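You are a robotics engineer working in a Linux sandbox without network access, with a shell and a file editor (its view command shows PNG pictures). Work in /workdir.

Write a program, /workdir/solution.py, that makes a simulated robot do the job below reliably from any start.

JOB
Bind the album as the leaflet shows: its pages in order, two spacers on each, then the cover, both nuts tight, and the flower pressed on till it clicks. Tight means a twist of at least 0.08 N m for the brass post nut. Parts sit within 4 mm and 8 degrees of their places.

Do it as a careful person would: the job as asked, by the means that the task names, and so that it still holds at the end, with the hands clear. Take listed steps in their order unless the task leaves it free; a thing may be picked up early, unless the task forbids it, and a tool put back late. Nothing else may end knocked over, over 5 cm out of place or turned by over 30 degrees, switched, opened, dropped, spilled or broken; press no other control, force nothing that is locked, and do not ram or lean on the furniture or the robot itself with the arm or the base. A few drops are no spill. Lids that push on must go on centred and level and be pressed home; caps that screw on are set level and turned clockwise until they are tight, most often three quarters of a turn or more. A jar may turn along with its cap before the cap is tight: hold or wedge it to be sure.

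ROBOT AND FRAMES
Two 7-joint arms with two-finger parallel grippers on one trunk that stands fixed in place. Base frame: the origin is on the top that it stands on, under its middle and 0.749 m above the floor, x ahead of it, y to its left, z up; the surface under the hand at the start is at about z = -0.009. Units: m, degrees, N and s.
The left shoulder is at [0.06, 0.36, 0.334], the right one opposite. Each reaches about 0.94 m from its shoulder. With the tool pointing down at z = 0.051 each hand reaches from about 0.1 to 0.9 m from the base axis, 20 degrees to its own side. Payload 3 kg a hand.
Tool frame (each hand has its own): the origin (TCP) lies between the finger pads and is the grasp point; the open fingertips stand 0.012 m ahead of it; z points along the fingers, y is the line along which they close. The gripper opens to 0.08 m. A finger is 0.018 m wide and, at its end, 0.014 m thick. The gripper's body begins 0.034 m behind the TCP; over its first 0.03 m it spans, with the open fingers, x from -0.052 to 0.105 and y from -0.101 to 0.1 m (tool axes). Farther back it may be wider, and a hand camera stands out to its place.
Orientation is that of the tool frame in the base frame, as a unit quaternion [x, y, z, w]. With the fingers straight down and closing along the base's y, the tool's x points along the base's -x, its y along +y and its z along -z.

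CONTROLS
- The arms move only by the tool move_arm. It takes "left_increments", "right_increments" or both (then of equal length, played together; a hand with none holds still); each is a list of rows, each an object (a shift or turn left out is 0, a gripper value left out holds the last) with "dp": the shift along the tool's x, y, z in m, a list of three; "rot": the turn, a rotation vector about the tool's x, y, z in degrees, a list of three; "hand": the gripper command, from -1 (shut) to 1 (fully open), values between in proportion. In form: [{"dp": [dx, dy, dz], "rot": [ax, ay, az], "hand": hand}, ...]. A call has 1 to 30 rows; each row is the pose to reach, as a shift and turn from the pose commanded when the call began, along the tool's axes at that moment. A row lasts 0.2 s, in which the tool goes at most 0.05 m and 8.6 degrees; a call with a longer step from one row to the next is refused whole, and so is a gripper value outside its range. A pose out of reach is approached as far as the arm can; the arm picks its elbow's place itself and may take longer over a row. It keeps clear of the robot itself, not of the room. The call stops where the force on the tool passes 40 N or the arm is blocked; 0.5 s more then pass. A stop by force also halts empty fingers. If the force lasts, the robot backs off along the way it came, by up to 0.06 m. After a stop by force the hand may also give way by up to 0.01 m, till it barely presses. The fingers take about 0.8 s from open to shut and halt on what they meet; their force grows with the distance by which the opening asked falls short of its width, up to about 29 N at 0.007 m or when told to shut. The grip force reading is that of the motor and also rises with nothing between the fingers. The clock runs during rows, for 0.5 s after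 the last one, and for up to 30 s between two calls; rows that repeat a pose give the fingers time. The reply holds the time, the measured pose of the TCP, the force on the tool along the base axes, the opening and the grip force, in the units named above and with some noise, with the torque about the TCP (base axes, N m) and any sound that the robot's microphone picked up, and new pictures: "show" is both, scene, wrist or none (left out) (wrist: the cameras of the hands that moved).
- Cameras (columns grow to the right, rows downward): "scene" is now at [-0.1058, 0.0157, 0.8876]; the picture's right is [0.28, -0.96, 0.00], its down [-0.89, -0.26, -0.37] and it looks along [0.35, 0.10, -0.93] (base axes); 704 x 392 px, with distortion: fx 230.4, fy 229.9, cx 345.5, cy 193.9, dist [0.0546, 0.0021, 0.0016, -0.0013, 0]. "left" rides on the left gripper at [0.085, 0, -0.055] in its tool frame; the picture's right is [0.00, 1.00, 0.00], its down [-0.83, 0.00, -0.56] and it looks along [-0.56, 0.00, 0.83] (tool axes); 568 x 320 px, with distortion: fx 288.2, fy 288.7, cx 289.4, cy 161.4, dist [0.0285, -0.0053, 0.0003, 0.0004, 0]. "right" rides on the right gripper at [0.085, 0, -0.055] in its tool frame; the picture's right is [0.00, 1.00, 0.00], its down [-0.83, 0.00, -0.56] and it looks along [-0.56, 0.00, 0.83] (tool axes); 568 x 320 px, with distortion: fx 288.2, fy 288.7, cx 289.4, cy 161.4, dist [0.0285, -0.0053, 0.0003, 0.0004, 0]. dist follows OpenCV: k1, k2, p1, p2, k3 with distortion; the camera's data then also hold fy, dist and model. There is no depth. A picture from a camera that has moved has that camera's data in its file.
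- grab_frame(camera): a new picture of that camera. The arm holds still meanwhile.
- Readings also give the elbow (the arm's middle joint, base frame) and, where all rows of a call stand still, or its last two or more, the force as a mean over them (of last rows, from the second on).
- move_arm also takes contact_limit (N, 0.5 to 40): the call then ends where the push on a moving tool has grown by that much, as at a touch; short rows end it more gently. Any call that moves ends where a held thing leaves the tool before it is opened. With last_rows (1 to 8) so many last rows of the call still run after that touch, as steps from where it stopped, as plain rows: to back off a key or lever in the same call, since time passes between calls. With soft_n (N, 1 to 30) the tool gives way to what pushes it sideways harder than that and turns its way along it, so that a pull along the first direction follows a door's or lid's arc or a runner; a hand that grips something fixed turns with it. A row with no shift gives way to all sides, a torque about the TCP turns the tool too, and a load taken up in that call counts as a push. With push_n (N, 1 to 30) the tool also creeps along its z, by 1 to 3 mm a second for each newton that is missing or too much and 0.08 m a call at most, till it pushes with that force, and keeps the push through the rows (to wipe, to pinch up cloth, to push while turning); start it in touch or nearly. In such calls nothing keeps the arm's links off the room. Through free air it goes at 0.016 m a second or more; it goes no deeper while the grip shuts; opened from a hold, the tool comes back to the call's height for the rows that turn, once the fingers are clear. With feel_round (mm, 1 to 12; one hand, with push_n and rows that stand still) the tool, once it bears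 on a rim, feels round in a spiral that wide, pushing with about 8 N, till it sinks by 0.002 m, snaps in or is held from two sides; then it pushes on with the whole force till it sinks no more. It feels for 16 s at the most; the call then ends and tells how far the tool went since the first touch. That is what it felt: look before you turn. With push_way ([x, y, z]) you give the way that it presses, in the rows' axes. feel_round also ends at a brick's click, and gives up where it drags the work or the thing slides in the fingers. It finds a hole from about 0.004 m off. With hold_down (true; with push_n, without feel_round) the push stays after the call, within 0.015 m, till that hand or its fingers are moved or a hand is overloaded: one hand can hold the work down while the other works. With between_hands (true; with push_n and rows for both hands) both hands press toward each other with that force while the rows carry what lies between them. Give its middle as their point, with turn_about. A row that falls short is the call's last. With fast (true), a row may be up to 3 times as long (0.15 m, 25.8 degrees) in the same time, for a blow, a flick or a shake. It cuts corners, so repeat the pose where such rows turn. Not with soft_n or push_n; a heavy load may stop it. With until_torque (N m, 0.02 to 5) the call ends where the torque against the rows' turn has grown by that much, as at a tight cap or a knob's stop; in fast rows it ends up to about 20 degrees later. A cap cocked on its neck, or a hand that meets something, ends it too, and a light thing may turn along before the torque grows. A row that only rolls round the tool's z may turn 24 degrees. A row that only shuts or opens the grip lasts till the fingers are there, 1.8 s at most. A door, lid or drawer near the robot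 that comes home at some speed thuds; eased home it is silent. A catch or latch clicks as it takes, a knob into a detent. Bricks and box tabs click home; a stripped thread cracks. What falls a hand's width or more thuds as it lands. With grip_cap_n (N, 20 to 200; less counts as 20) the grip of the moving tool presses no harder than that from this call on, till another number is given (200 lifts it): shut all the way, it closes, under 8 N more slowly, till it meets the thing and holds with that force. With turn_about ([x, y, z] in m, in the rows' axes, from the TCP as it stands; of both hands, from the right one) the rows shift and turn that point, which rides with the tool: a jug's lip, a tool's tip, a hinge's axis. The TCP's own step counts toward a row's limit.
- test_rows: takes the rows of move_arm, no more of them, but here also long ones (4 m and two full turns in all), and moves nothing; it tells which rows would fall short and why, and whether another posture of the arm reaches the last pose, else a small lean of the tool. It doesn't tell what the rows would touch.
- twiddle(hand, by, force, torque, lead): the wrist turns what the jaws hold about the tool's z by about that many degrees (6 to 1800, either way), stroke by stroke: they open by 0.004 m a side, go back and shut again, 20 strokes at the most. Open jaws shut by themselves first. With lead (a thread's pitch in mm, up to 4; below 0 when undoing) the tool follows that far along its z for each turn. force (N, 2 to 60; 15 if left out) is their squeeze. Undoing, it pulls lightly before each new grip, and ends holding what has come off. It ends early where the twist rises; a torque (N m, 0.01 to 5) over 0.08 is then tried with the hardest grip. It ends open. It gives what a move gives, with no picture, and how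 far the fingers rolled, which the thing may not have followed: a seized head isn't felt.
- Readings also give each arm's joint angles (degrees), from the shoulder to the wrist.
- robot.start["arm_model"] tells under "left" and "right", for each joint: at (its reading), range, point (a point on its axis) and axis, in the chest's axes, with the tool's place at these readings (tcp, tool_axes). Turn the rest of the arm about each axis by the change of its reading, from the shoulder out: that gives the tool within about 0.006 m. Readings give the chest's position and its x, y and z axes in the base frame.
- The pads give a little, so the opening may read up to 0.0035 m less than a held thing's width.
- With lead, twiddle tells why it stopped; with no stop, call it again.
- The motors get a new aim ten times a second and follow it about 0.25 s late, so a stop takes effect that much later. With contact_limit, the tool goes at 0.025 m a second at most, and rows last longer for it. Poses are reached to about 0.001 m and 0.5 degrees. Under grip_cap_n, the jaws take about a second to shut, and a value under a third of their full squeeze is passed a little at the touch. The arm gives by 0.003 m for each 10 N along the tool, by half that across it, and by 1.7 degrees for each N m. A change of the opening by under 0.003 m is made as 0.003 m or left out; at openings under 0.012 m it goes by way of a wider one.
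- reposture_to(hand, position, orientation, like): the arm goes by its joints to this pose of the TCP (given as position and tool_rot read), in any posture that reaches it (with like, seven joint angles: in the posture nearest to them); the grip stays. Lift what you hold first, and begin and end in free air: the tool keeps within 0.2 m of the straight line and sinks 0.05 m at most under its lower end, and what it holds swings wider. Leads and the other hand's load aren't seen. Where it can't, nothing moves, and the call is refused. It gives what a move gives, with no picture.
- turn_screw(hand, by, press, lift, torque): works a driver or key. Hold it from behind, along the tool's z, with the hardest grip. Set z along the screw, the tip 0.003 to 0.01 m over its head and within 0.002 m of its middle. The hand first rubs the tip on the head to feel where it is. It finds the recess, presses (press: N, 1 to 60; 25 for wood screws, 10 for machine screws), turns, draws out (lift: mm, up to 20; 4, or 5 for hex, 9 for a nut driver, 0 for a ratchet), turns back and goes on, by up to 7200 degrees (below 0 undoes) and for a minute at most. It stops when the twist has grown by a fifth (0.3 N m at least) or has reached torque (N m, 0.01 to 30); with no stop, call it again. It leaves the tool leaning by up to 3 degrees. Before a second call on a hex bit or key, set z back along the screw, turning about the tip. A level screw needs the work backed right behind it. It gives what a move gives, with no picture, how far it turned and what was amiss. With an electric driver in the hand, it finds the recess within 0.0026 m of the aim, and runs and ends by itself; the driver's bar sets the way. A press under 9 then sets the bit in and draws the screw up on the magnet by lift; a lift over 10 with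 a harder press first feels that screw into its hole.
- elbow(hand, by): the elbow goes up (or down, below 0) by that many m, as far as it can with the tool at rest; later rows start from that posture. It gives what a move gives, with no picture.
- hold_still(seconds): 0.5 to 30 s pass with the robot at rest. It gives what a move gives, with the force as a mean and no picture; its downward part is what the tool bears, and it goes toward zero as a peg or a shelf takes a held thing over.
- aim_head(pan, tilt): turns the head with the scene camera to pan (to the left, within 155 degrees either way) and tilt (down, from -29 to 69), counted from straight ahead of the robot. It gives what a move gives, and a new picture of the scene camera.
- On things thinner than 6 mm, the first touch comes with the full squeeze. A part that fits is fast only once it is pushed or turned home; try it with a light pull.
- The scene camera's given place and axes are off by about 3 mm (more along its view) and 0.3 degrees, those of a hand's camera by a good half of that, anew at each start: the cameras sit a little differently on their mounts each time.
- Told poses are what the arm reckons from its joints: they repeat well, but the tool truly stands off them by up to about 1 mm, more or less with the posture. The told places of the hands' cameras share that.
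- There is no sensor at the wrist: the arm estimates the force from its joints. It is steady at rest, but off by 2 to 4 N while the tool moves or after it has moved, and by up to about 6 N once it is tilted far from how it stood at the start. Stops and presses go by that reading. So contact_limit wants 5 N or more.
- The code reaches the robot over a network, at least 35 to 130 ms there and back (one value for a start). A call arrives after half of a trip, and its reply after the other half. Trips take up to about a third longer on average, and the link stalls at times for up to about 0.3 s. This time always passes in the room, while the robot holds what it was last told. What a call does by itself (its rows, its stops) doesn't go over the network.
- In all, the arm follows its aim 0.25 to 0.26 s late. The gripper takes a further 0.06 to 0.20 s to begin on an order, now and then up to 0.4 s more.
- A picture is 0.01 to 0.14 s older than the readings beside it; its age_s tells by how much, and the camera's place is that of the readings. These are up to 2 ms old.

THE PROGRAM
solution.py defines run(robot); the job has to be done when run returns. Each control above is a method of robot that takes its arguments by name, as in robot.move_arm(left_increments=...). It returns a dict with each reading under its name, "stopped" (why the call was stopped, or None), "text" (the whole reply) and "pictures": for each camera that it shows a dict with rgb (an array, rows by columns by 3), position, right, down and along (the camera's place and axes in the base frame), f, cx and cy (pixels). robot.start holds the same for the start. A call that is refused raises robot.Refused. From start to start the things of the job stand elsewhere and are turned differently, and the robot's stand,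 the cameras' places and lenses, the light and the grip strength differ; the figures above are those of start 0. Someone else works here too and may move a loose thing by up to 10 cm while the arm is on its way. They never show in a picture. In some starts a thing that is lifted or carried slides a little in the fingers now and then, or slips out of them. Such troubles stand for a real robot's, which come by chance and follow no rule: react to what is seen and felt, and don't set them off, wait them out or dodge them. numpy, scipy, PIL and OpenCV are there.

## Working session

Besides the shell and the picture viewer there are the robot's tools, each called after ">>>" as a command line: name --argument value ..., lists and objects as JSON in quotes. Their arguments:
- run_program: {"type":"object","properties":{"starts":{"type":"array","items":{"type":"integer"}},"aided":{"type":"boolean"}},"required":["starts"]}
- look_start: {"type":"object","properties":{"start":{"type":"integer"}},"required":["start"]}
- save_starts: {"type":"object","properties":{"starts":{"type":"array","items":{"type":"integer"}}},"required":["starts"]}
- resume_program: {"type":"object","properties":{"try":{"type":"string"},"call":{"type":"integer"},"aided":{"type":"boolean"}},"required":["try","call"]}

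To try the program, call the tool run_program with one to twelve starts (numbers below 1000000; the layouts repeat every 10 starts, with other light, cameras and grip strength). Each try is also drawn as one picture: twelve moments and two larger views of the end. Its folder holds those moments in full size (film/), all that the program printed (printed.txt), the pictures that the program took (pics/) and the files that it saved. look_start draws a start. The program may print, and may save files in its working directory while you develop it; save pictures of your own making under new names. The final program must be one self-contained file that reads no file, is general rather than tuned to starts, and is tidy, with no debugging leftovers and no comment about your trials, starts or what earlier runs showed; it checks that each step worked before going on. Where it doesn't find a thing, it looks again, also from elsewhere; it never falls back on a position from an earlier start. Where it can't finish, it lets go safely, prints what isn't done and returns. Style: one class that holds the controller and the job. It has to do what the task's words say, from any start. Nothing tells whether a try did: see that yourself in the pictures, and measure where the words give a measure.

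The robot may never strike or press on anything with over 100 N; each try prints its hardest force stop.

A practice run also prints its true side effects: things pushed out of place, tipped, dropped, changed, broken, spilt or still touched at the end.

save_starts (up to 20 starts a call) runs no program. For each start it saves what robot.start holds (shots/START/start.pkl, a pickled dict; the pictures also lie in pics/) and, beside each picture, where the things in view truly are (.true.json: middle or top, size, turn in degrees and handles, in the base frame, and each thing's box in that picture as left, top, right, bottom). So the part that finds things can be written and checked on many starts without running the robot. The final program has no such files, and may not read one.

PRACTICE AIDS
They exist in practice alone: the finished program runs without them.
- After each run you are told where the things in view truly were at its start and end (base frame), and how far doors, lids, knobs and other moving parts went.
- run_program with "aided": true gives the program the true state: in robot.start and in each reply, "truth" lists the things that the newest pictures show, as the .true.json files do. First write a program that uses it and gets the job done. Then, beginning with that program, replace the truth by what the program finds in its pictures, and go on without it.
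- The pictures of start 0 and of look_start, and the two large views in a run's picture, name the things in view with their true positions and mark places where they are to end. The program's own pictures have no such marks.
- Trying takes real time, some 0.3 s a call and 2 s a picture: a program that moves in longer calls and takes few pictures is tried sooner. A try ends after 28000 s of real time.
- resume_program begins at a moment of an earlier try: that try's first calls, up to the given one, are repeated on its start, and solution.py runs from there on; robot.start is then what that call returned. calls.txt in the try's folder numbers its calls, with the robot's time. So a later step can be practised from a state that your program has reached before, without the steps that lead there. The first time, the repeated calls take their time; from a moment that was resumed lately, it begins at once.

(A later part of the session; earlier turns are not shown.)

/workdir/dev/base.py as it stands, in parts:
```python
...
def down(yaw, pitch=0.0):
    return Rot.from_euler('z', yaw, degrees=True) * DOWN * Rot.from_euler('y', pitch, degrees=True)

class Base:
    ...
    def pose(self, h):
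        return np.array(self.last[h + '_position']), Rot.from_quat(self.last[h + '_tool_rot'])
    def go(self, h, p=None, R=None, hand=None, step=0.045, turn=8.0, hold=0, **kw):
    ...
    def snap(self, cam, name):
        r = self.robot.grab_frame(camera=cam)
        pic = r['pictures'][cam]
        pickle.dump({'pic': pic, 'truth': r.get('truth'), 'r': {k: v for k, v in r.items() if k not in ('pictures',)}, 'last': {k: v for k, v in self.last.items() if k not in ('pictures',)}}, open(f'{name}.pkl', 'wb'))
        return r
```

View /workdir/v/a.png

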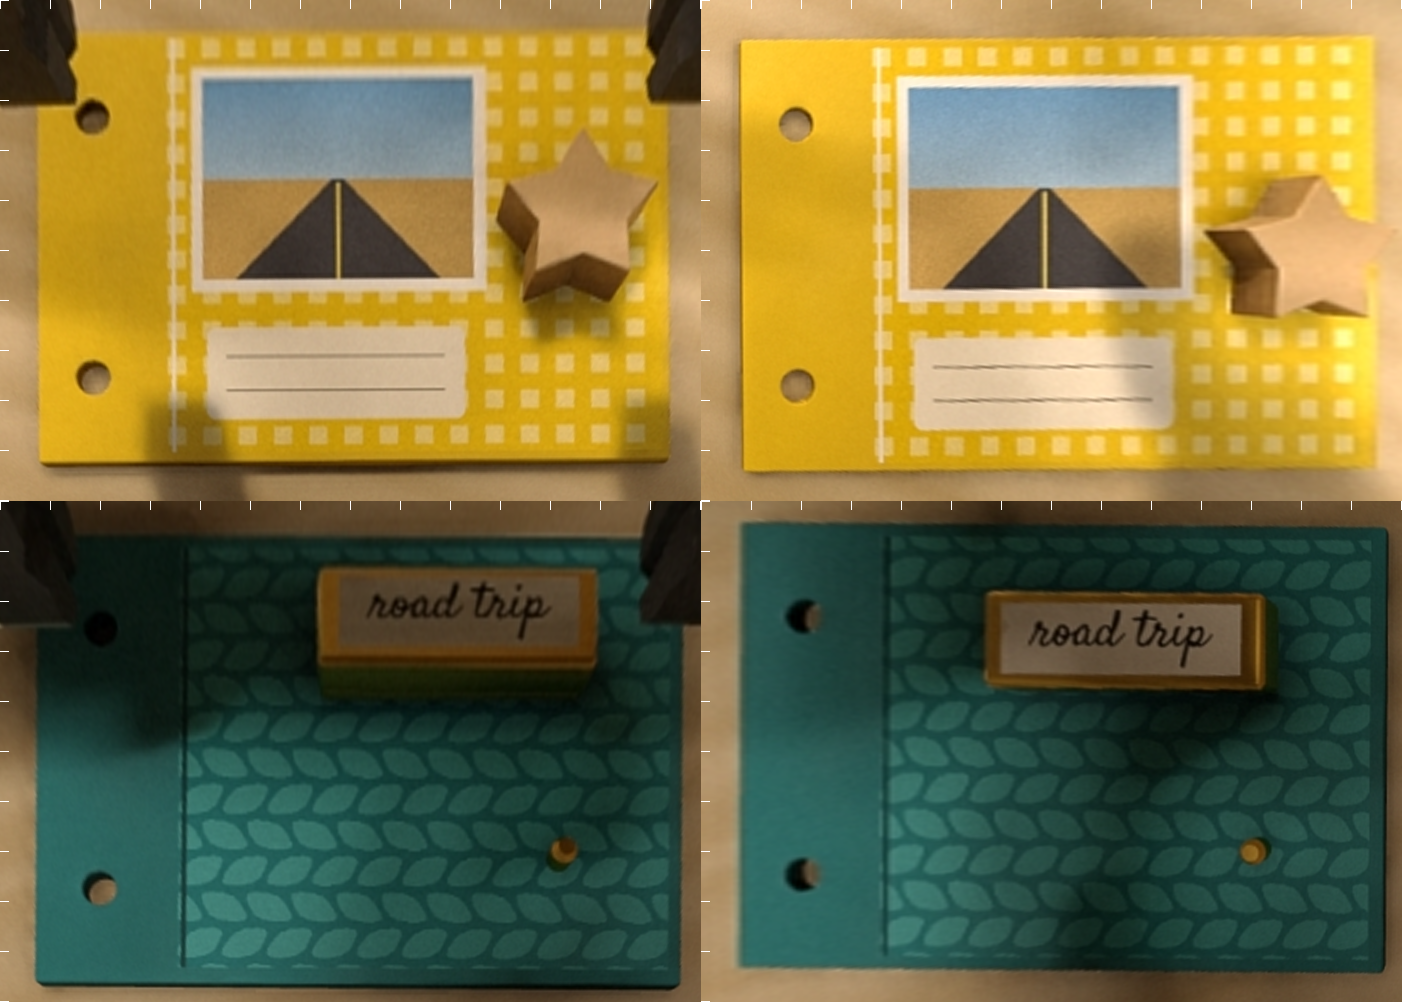

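View /workdir/v/b.png

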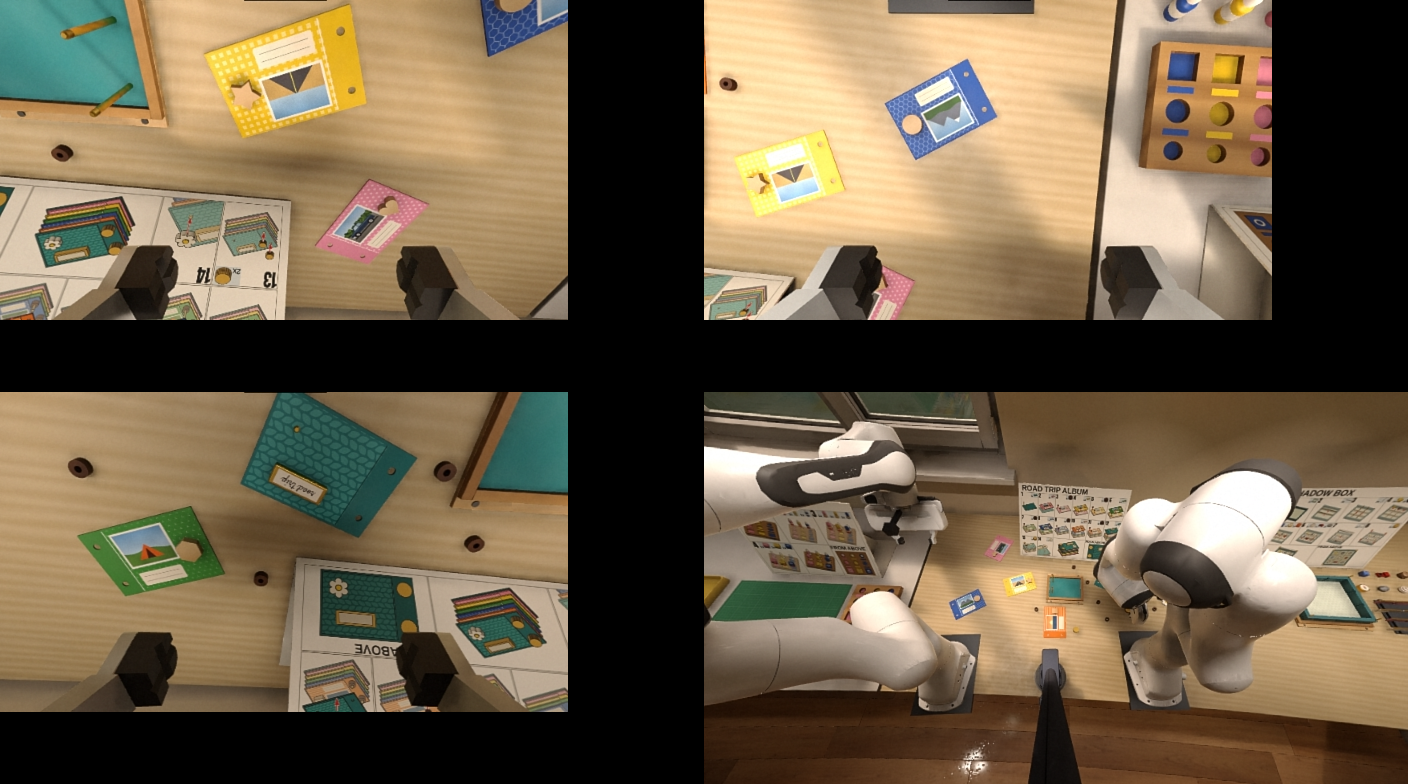

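View /workdir/runs/002_start1/film.png

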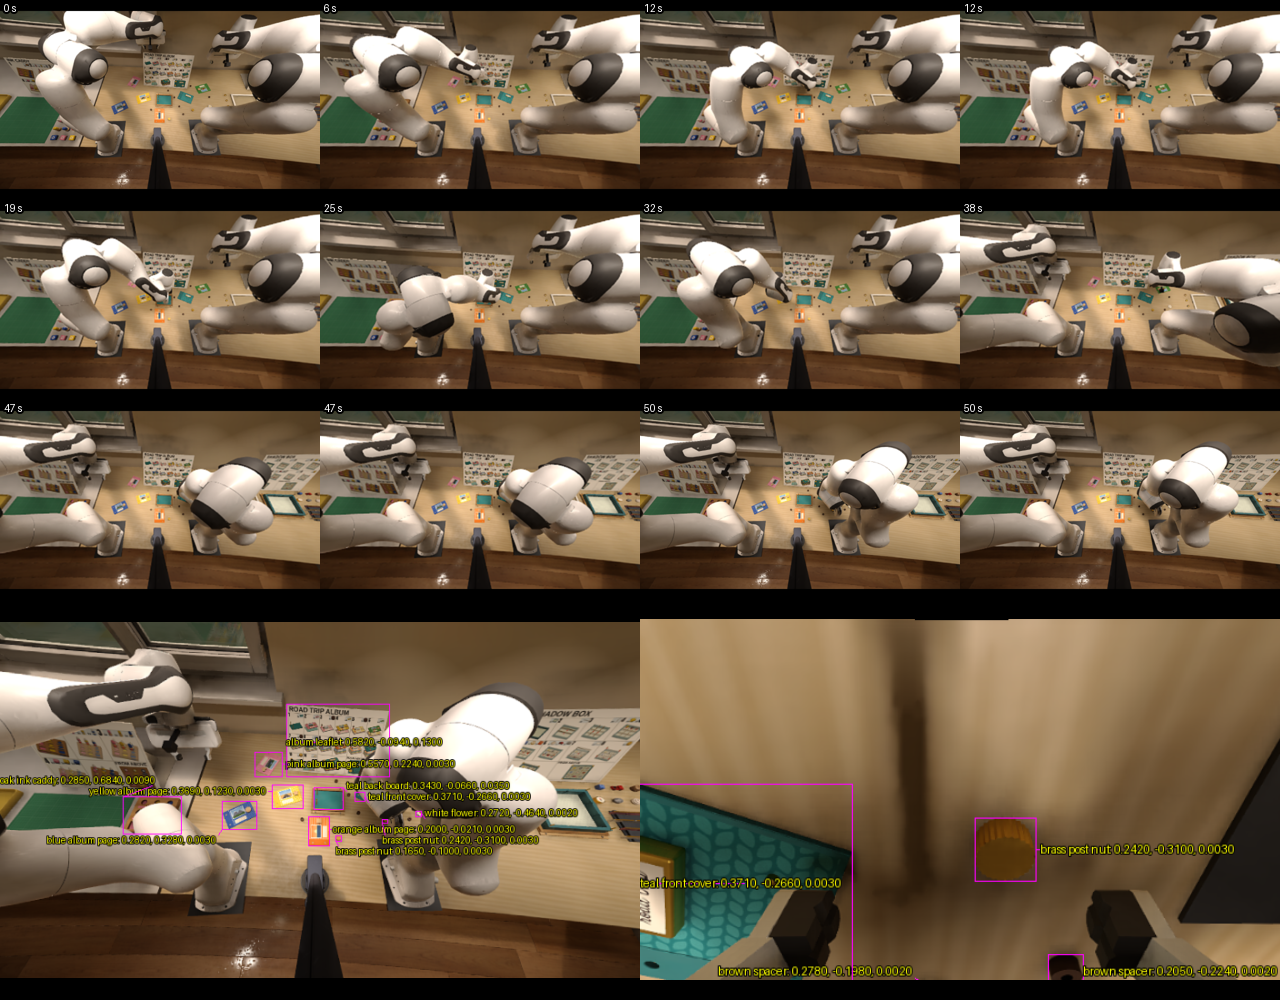

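```bash
cd /workdir; cat > dev/kin.py <<'EOF'
import numpy as np
from scipy.spatial.transform import Rotation as Rot
SHOULDER = np.array([0.06, -0.36, 0.334])
UPPER = np.array([0.0825, 0, 0.316]); FORE = np.array([-0.0825, 0, 0.384]); WRIST = np.array([-0.088, 0, 0.207])
LIM = np.array([[-164.0, 164.0], [-99.0, 99.0], [-164.0, 164.0], [6.0, 174.0], [-164.0, 164.0], [-33.0, 179.0], [-209.0, 119.0]])
def rz(a):
    a = np.radians(a); c, s, o = np.cos(a), np.sin(a), np.zeros(np.shape(a))
    return np.stack([c, -s, o, s, c, o, o, o, o + 1], -1).reshape(np.shape(a) + (3, 3))
def ry(a):
    a = np.radians(a); c, s, o = np.cos(a), np.sin(a), np.zeros(np.shape(a))
    return np.stack([c, o, s, o, o + 1, o, -s, o, c], -1).reshape(np.shape(a) + (3, 3))
def mir(h): return np.diag([1, -1 if h == 'left' else 1, 1.0])
def fk(h, q):
    q = np.asarray(q, float); M = mir(h)
    R3 = rz(q[..., 0]) @ ry(q[..., 1]) @ rz(q[..., 2]); E = SHOULDER + R3 @ UPPER
    R4 = R3 @ ry(q[..., 3]); W = E + R4 @ FORE
    R6 = R4 @ rz(q[..., 4]) @ ry(q[..., 5]); P = W + R6 @ WRIST
    return P @ M, M @ R6 @ rz(q[..., 6]) @ M
def ik(h, p, R, step=2.0):
    M = mir(h); p = M @ p; R = M @ R @ M
    q7 = np.arange(LIM[6, 0] + 1, LIM[6, 1], step)
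    R6 = R @ rz(-q7); v = p - R6 @ WRIST - SHOULDER
    a, b = np.linalg.norm(UPPER), np.linalg.norm(FORE)
    out = []
    with np.errstate(invalid='ignore'):
        q4 = np.degrees(np.arccos(((v * v).sum(1) - a * a - b * b) / (2 * a * b)) + np.arctan2(UPPER[0], UPPER[2]) - np.arctan2(FORE[0], FORE[2]))
        v4 = ry(-q4) @ UPPER + FORE; v6 = np.einsum('nji,nj->ni', R6, v)
        for s in (1, -1):
            q6 = np.degrees(s * np.arccos(v4[:, 2] / np.hypot(v6[:, 0], v6[:, 2])) - np.arctan2(v6[:, 0], v6[:, 2]))
            q6 = (q6 + 90) % 360 - 90
            u = np.einsum('nij,nj->ni', ry(q6), v6)
            q5 = (np.degrees(np.arctan2(0, v4[:, 0]) - np.arctan2(u[:, 1], u[:, 0])) + 180) % 360 - 180
            R3 = R6 @ ry(-q6) @ rz(-q5) @ ry(-q4)
            for t in (1, -1):
                q1 = np.degrees(np.arctan2(t * R3[:, 1, 2], t * R3[:, 0, 2])); q2 = t * np.degrees(np.arccos(R3[:, 2, 2]))
                q3 = np.degrees(np.arctan2(t * R3[:, 2, 1], -t * R3[:, 2, 0]))
                out.append(np.stack([q1, q2, q3, q4, q5, q6, q7], 1))
    q = np.concatenate(out)
    return q[((q > LIM[:, 0]) & (q < LIM[:, 1])).all(1)]
EOF
cd dev; python3 -c "
from kin import *
import pickle
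np.set_printoptions(precision=4,suppress=True,linewidth=200)
for i in range(6):
    s=pickle.load(open(f'../shots/{i}/start.pkl','rb'))
    for h in ('left','right'):
        q=s['arm_model'][h]['at']; p,R=fk(h,q); Rt=Rot.from_quat(s[h+'_tool_rot']).as_matrix()
        Q=ik(h,p,R); pic=s['pictures'][h]
        print(h,(p-s[h+'_position'])*1000, np.abs(Q-q).max(1).min().round(1), Rt.T@(pic['position']-s[h+'_position']), Rt.T@pic['along'], pic['f'],pic['cx'],pic['cy'],pic['dist'],pic['rgb'].shape)
"
cd ..; cat dev/base.py dev/kin.py > solution.py; cat >> solution.py <<'EOF'

def run(robot):
    b = Base(robot)
    def joints(h, q):
        p, R = fk(h, q)
        try:
            b.last = robot.reposture_to(hand=h, position=p.tolist(), orientation=Rot.from_matrix(R).as_quat().tolist(), like=[float(x) for x in q])
        except robot.Refused as e:
            print('refused', h, q, e); return
        b.cmd[h] = (p, Rot.from_matrix(R))
        print('joints', h, np.round(q, 1), b.last[h + '_joint angles'], np.round(p, 3), np.round((b.pose(h)[0] - p) * 1000, 1), b.last['time'], b.last['stopped'])
    for h in ('left', 'right'):
        p, R = b.cmd[h]
        b.go(h, [min(p[0], 0.5), p[1], 0.42])
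    Q = ik('right', np.array([0.47, -0.36, 0.40]), down(0, 34).as_matrix(), 1.0)
    q0 = Q[np.argmin(np.abs(Q[:, [0, 2, 4]]).sum(1))]
    for h in ('left', 'right'):
        joints(h, q0 + [-20, 0, 0, 0, 0, 0, 0])
    for h in ('left', 'right'):
        for k, a in enumerate((65, 20, -25, -80)):
            joints(h, q0 + [a, 0, 0, 0, 0, 0, 0])
            b.snap(h, f'{h}{k}')
    robot.aim_head(pan=0, tilt=66)
    b.snap('scene', 'scene0')
EOF
```

```text
left [ 0.0191 -0.1224 -0.0614] 0.7 [ 0.0851  0.     -0.0553] [-0.5631 -0.0006  0.8265] 288.2 289.4 161.4 [ 0.0285 -0.0053  0.0003  0.0004  0.    ] (320, 568, 3)
right [ 0.0991  0.1913 -0.1041] 1.1 [ 0.085  -0.     -0.0554] [-0.5625  0.0001  0.8268] 288.2 289.4 161.4 [ 0.0285 -0.0053  0.0003  0.0004  0.    ] (320, 568, 3)
left [0.1354 0.0988 0.2056] 1.8 [ 0.0849  0.0003 -0.0557] [-0.5623 -0.0006  0.8269] 288.2 289.4 161.4 [ 0.0285 -0.0053  0.0003  0.0004  0.    ] (320, 568, 3)
right [-0.0624 -0.0293  0.0357] 0.3 [ 0.0852  0.     -0.0553] [-0.5625 -0.0007  0.8268] 288.2 289.4 161.4 [ 0.0285 -0.0053  0.0003  0.0004  0.    ] (320, 568, 3)
left [ 0.1869 -0.0212 -0.0332] 1.1 [ 0.085   0.0005 -0.0555] [-0.5627 -0.0005  0.8266] 288.2 289.4 161.4 [ 0.0285 -0.0053  0.0003  0.0004  0.    ] (320, 568, 3)
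right [ 0.0182 -0.1087 -0.084 ] 60.1 [ 0.0851  0.     -0.0551] [-0.5632  0.0002  0.8263] 288.2 289.4 161.4 [ 0.0285 -0.0053  0.0003  0.0004  0.    ] (320, 568, 3)
left [-0.1023 -0.1701  0.0723] 0.3 [ 0.0851  0.0001 -0.0556] [-0.562  -0.0003  0.8271] 288.2 289.4 161.4 [ 0.0285 -0.0053  0.0003  0.0004  0.    ] (320, 568, 3)
right [ 0.0931 -0.0088  0.0367] 1.0 [ 0.0853 -0.0002 -0.0553] [-0.5633  0.0002  0.8263] 288.2 289.4 161.4 [ 0.0285 -0.0053  0.0003  0.0004  0.    ] (320, 568, 3)
left [-0.1872  0.1523 -0.0145] 1.1 [ 0.0852  0.     -0.0555] [-0.5613 -0.0003  0.8276] 288.2 289.4 161.4 [ 0.0285 -0.0053  0.0003  0.0004  0.    ] (320, 568, 3)
right [-0.1286  0.0047 -0.0441] 4.8 [ 0.0852 -0.0002 -0.0554] [-0.5607 -0.0005  0.828 ] 288.2 289.4 161.4 [ 0.0285 -0.0053  0.0003  0.0004  0.    ] (320, 568, 3)
left [-0.0405 -0.1065  0.0339] 1.0 [ 0.0854  0.0002 -0.0556] [-0.561   0.002   0.8278] 288.2 289.4 161.4 [ 0.0285 -0.0053  0.0003  0.0004  0.    ] (320, 568, 3)
right [-0.2258 -0.0131 -0.1758] 0.3 [ 0.0855  0.     -0.0551] [-0.5609  0.0018  0.8278] 288.2 289.4 161.4 [ 0.0285 -0.0053  0.0003  0.0004  0.    ] (320, 568, 3)
```

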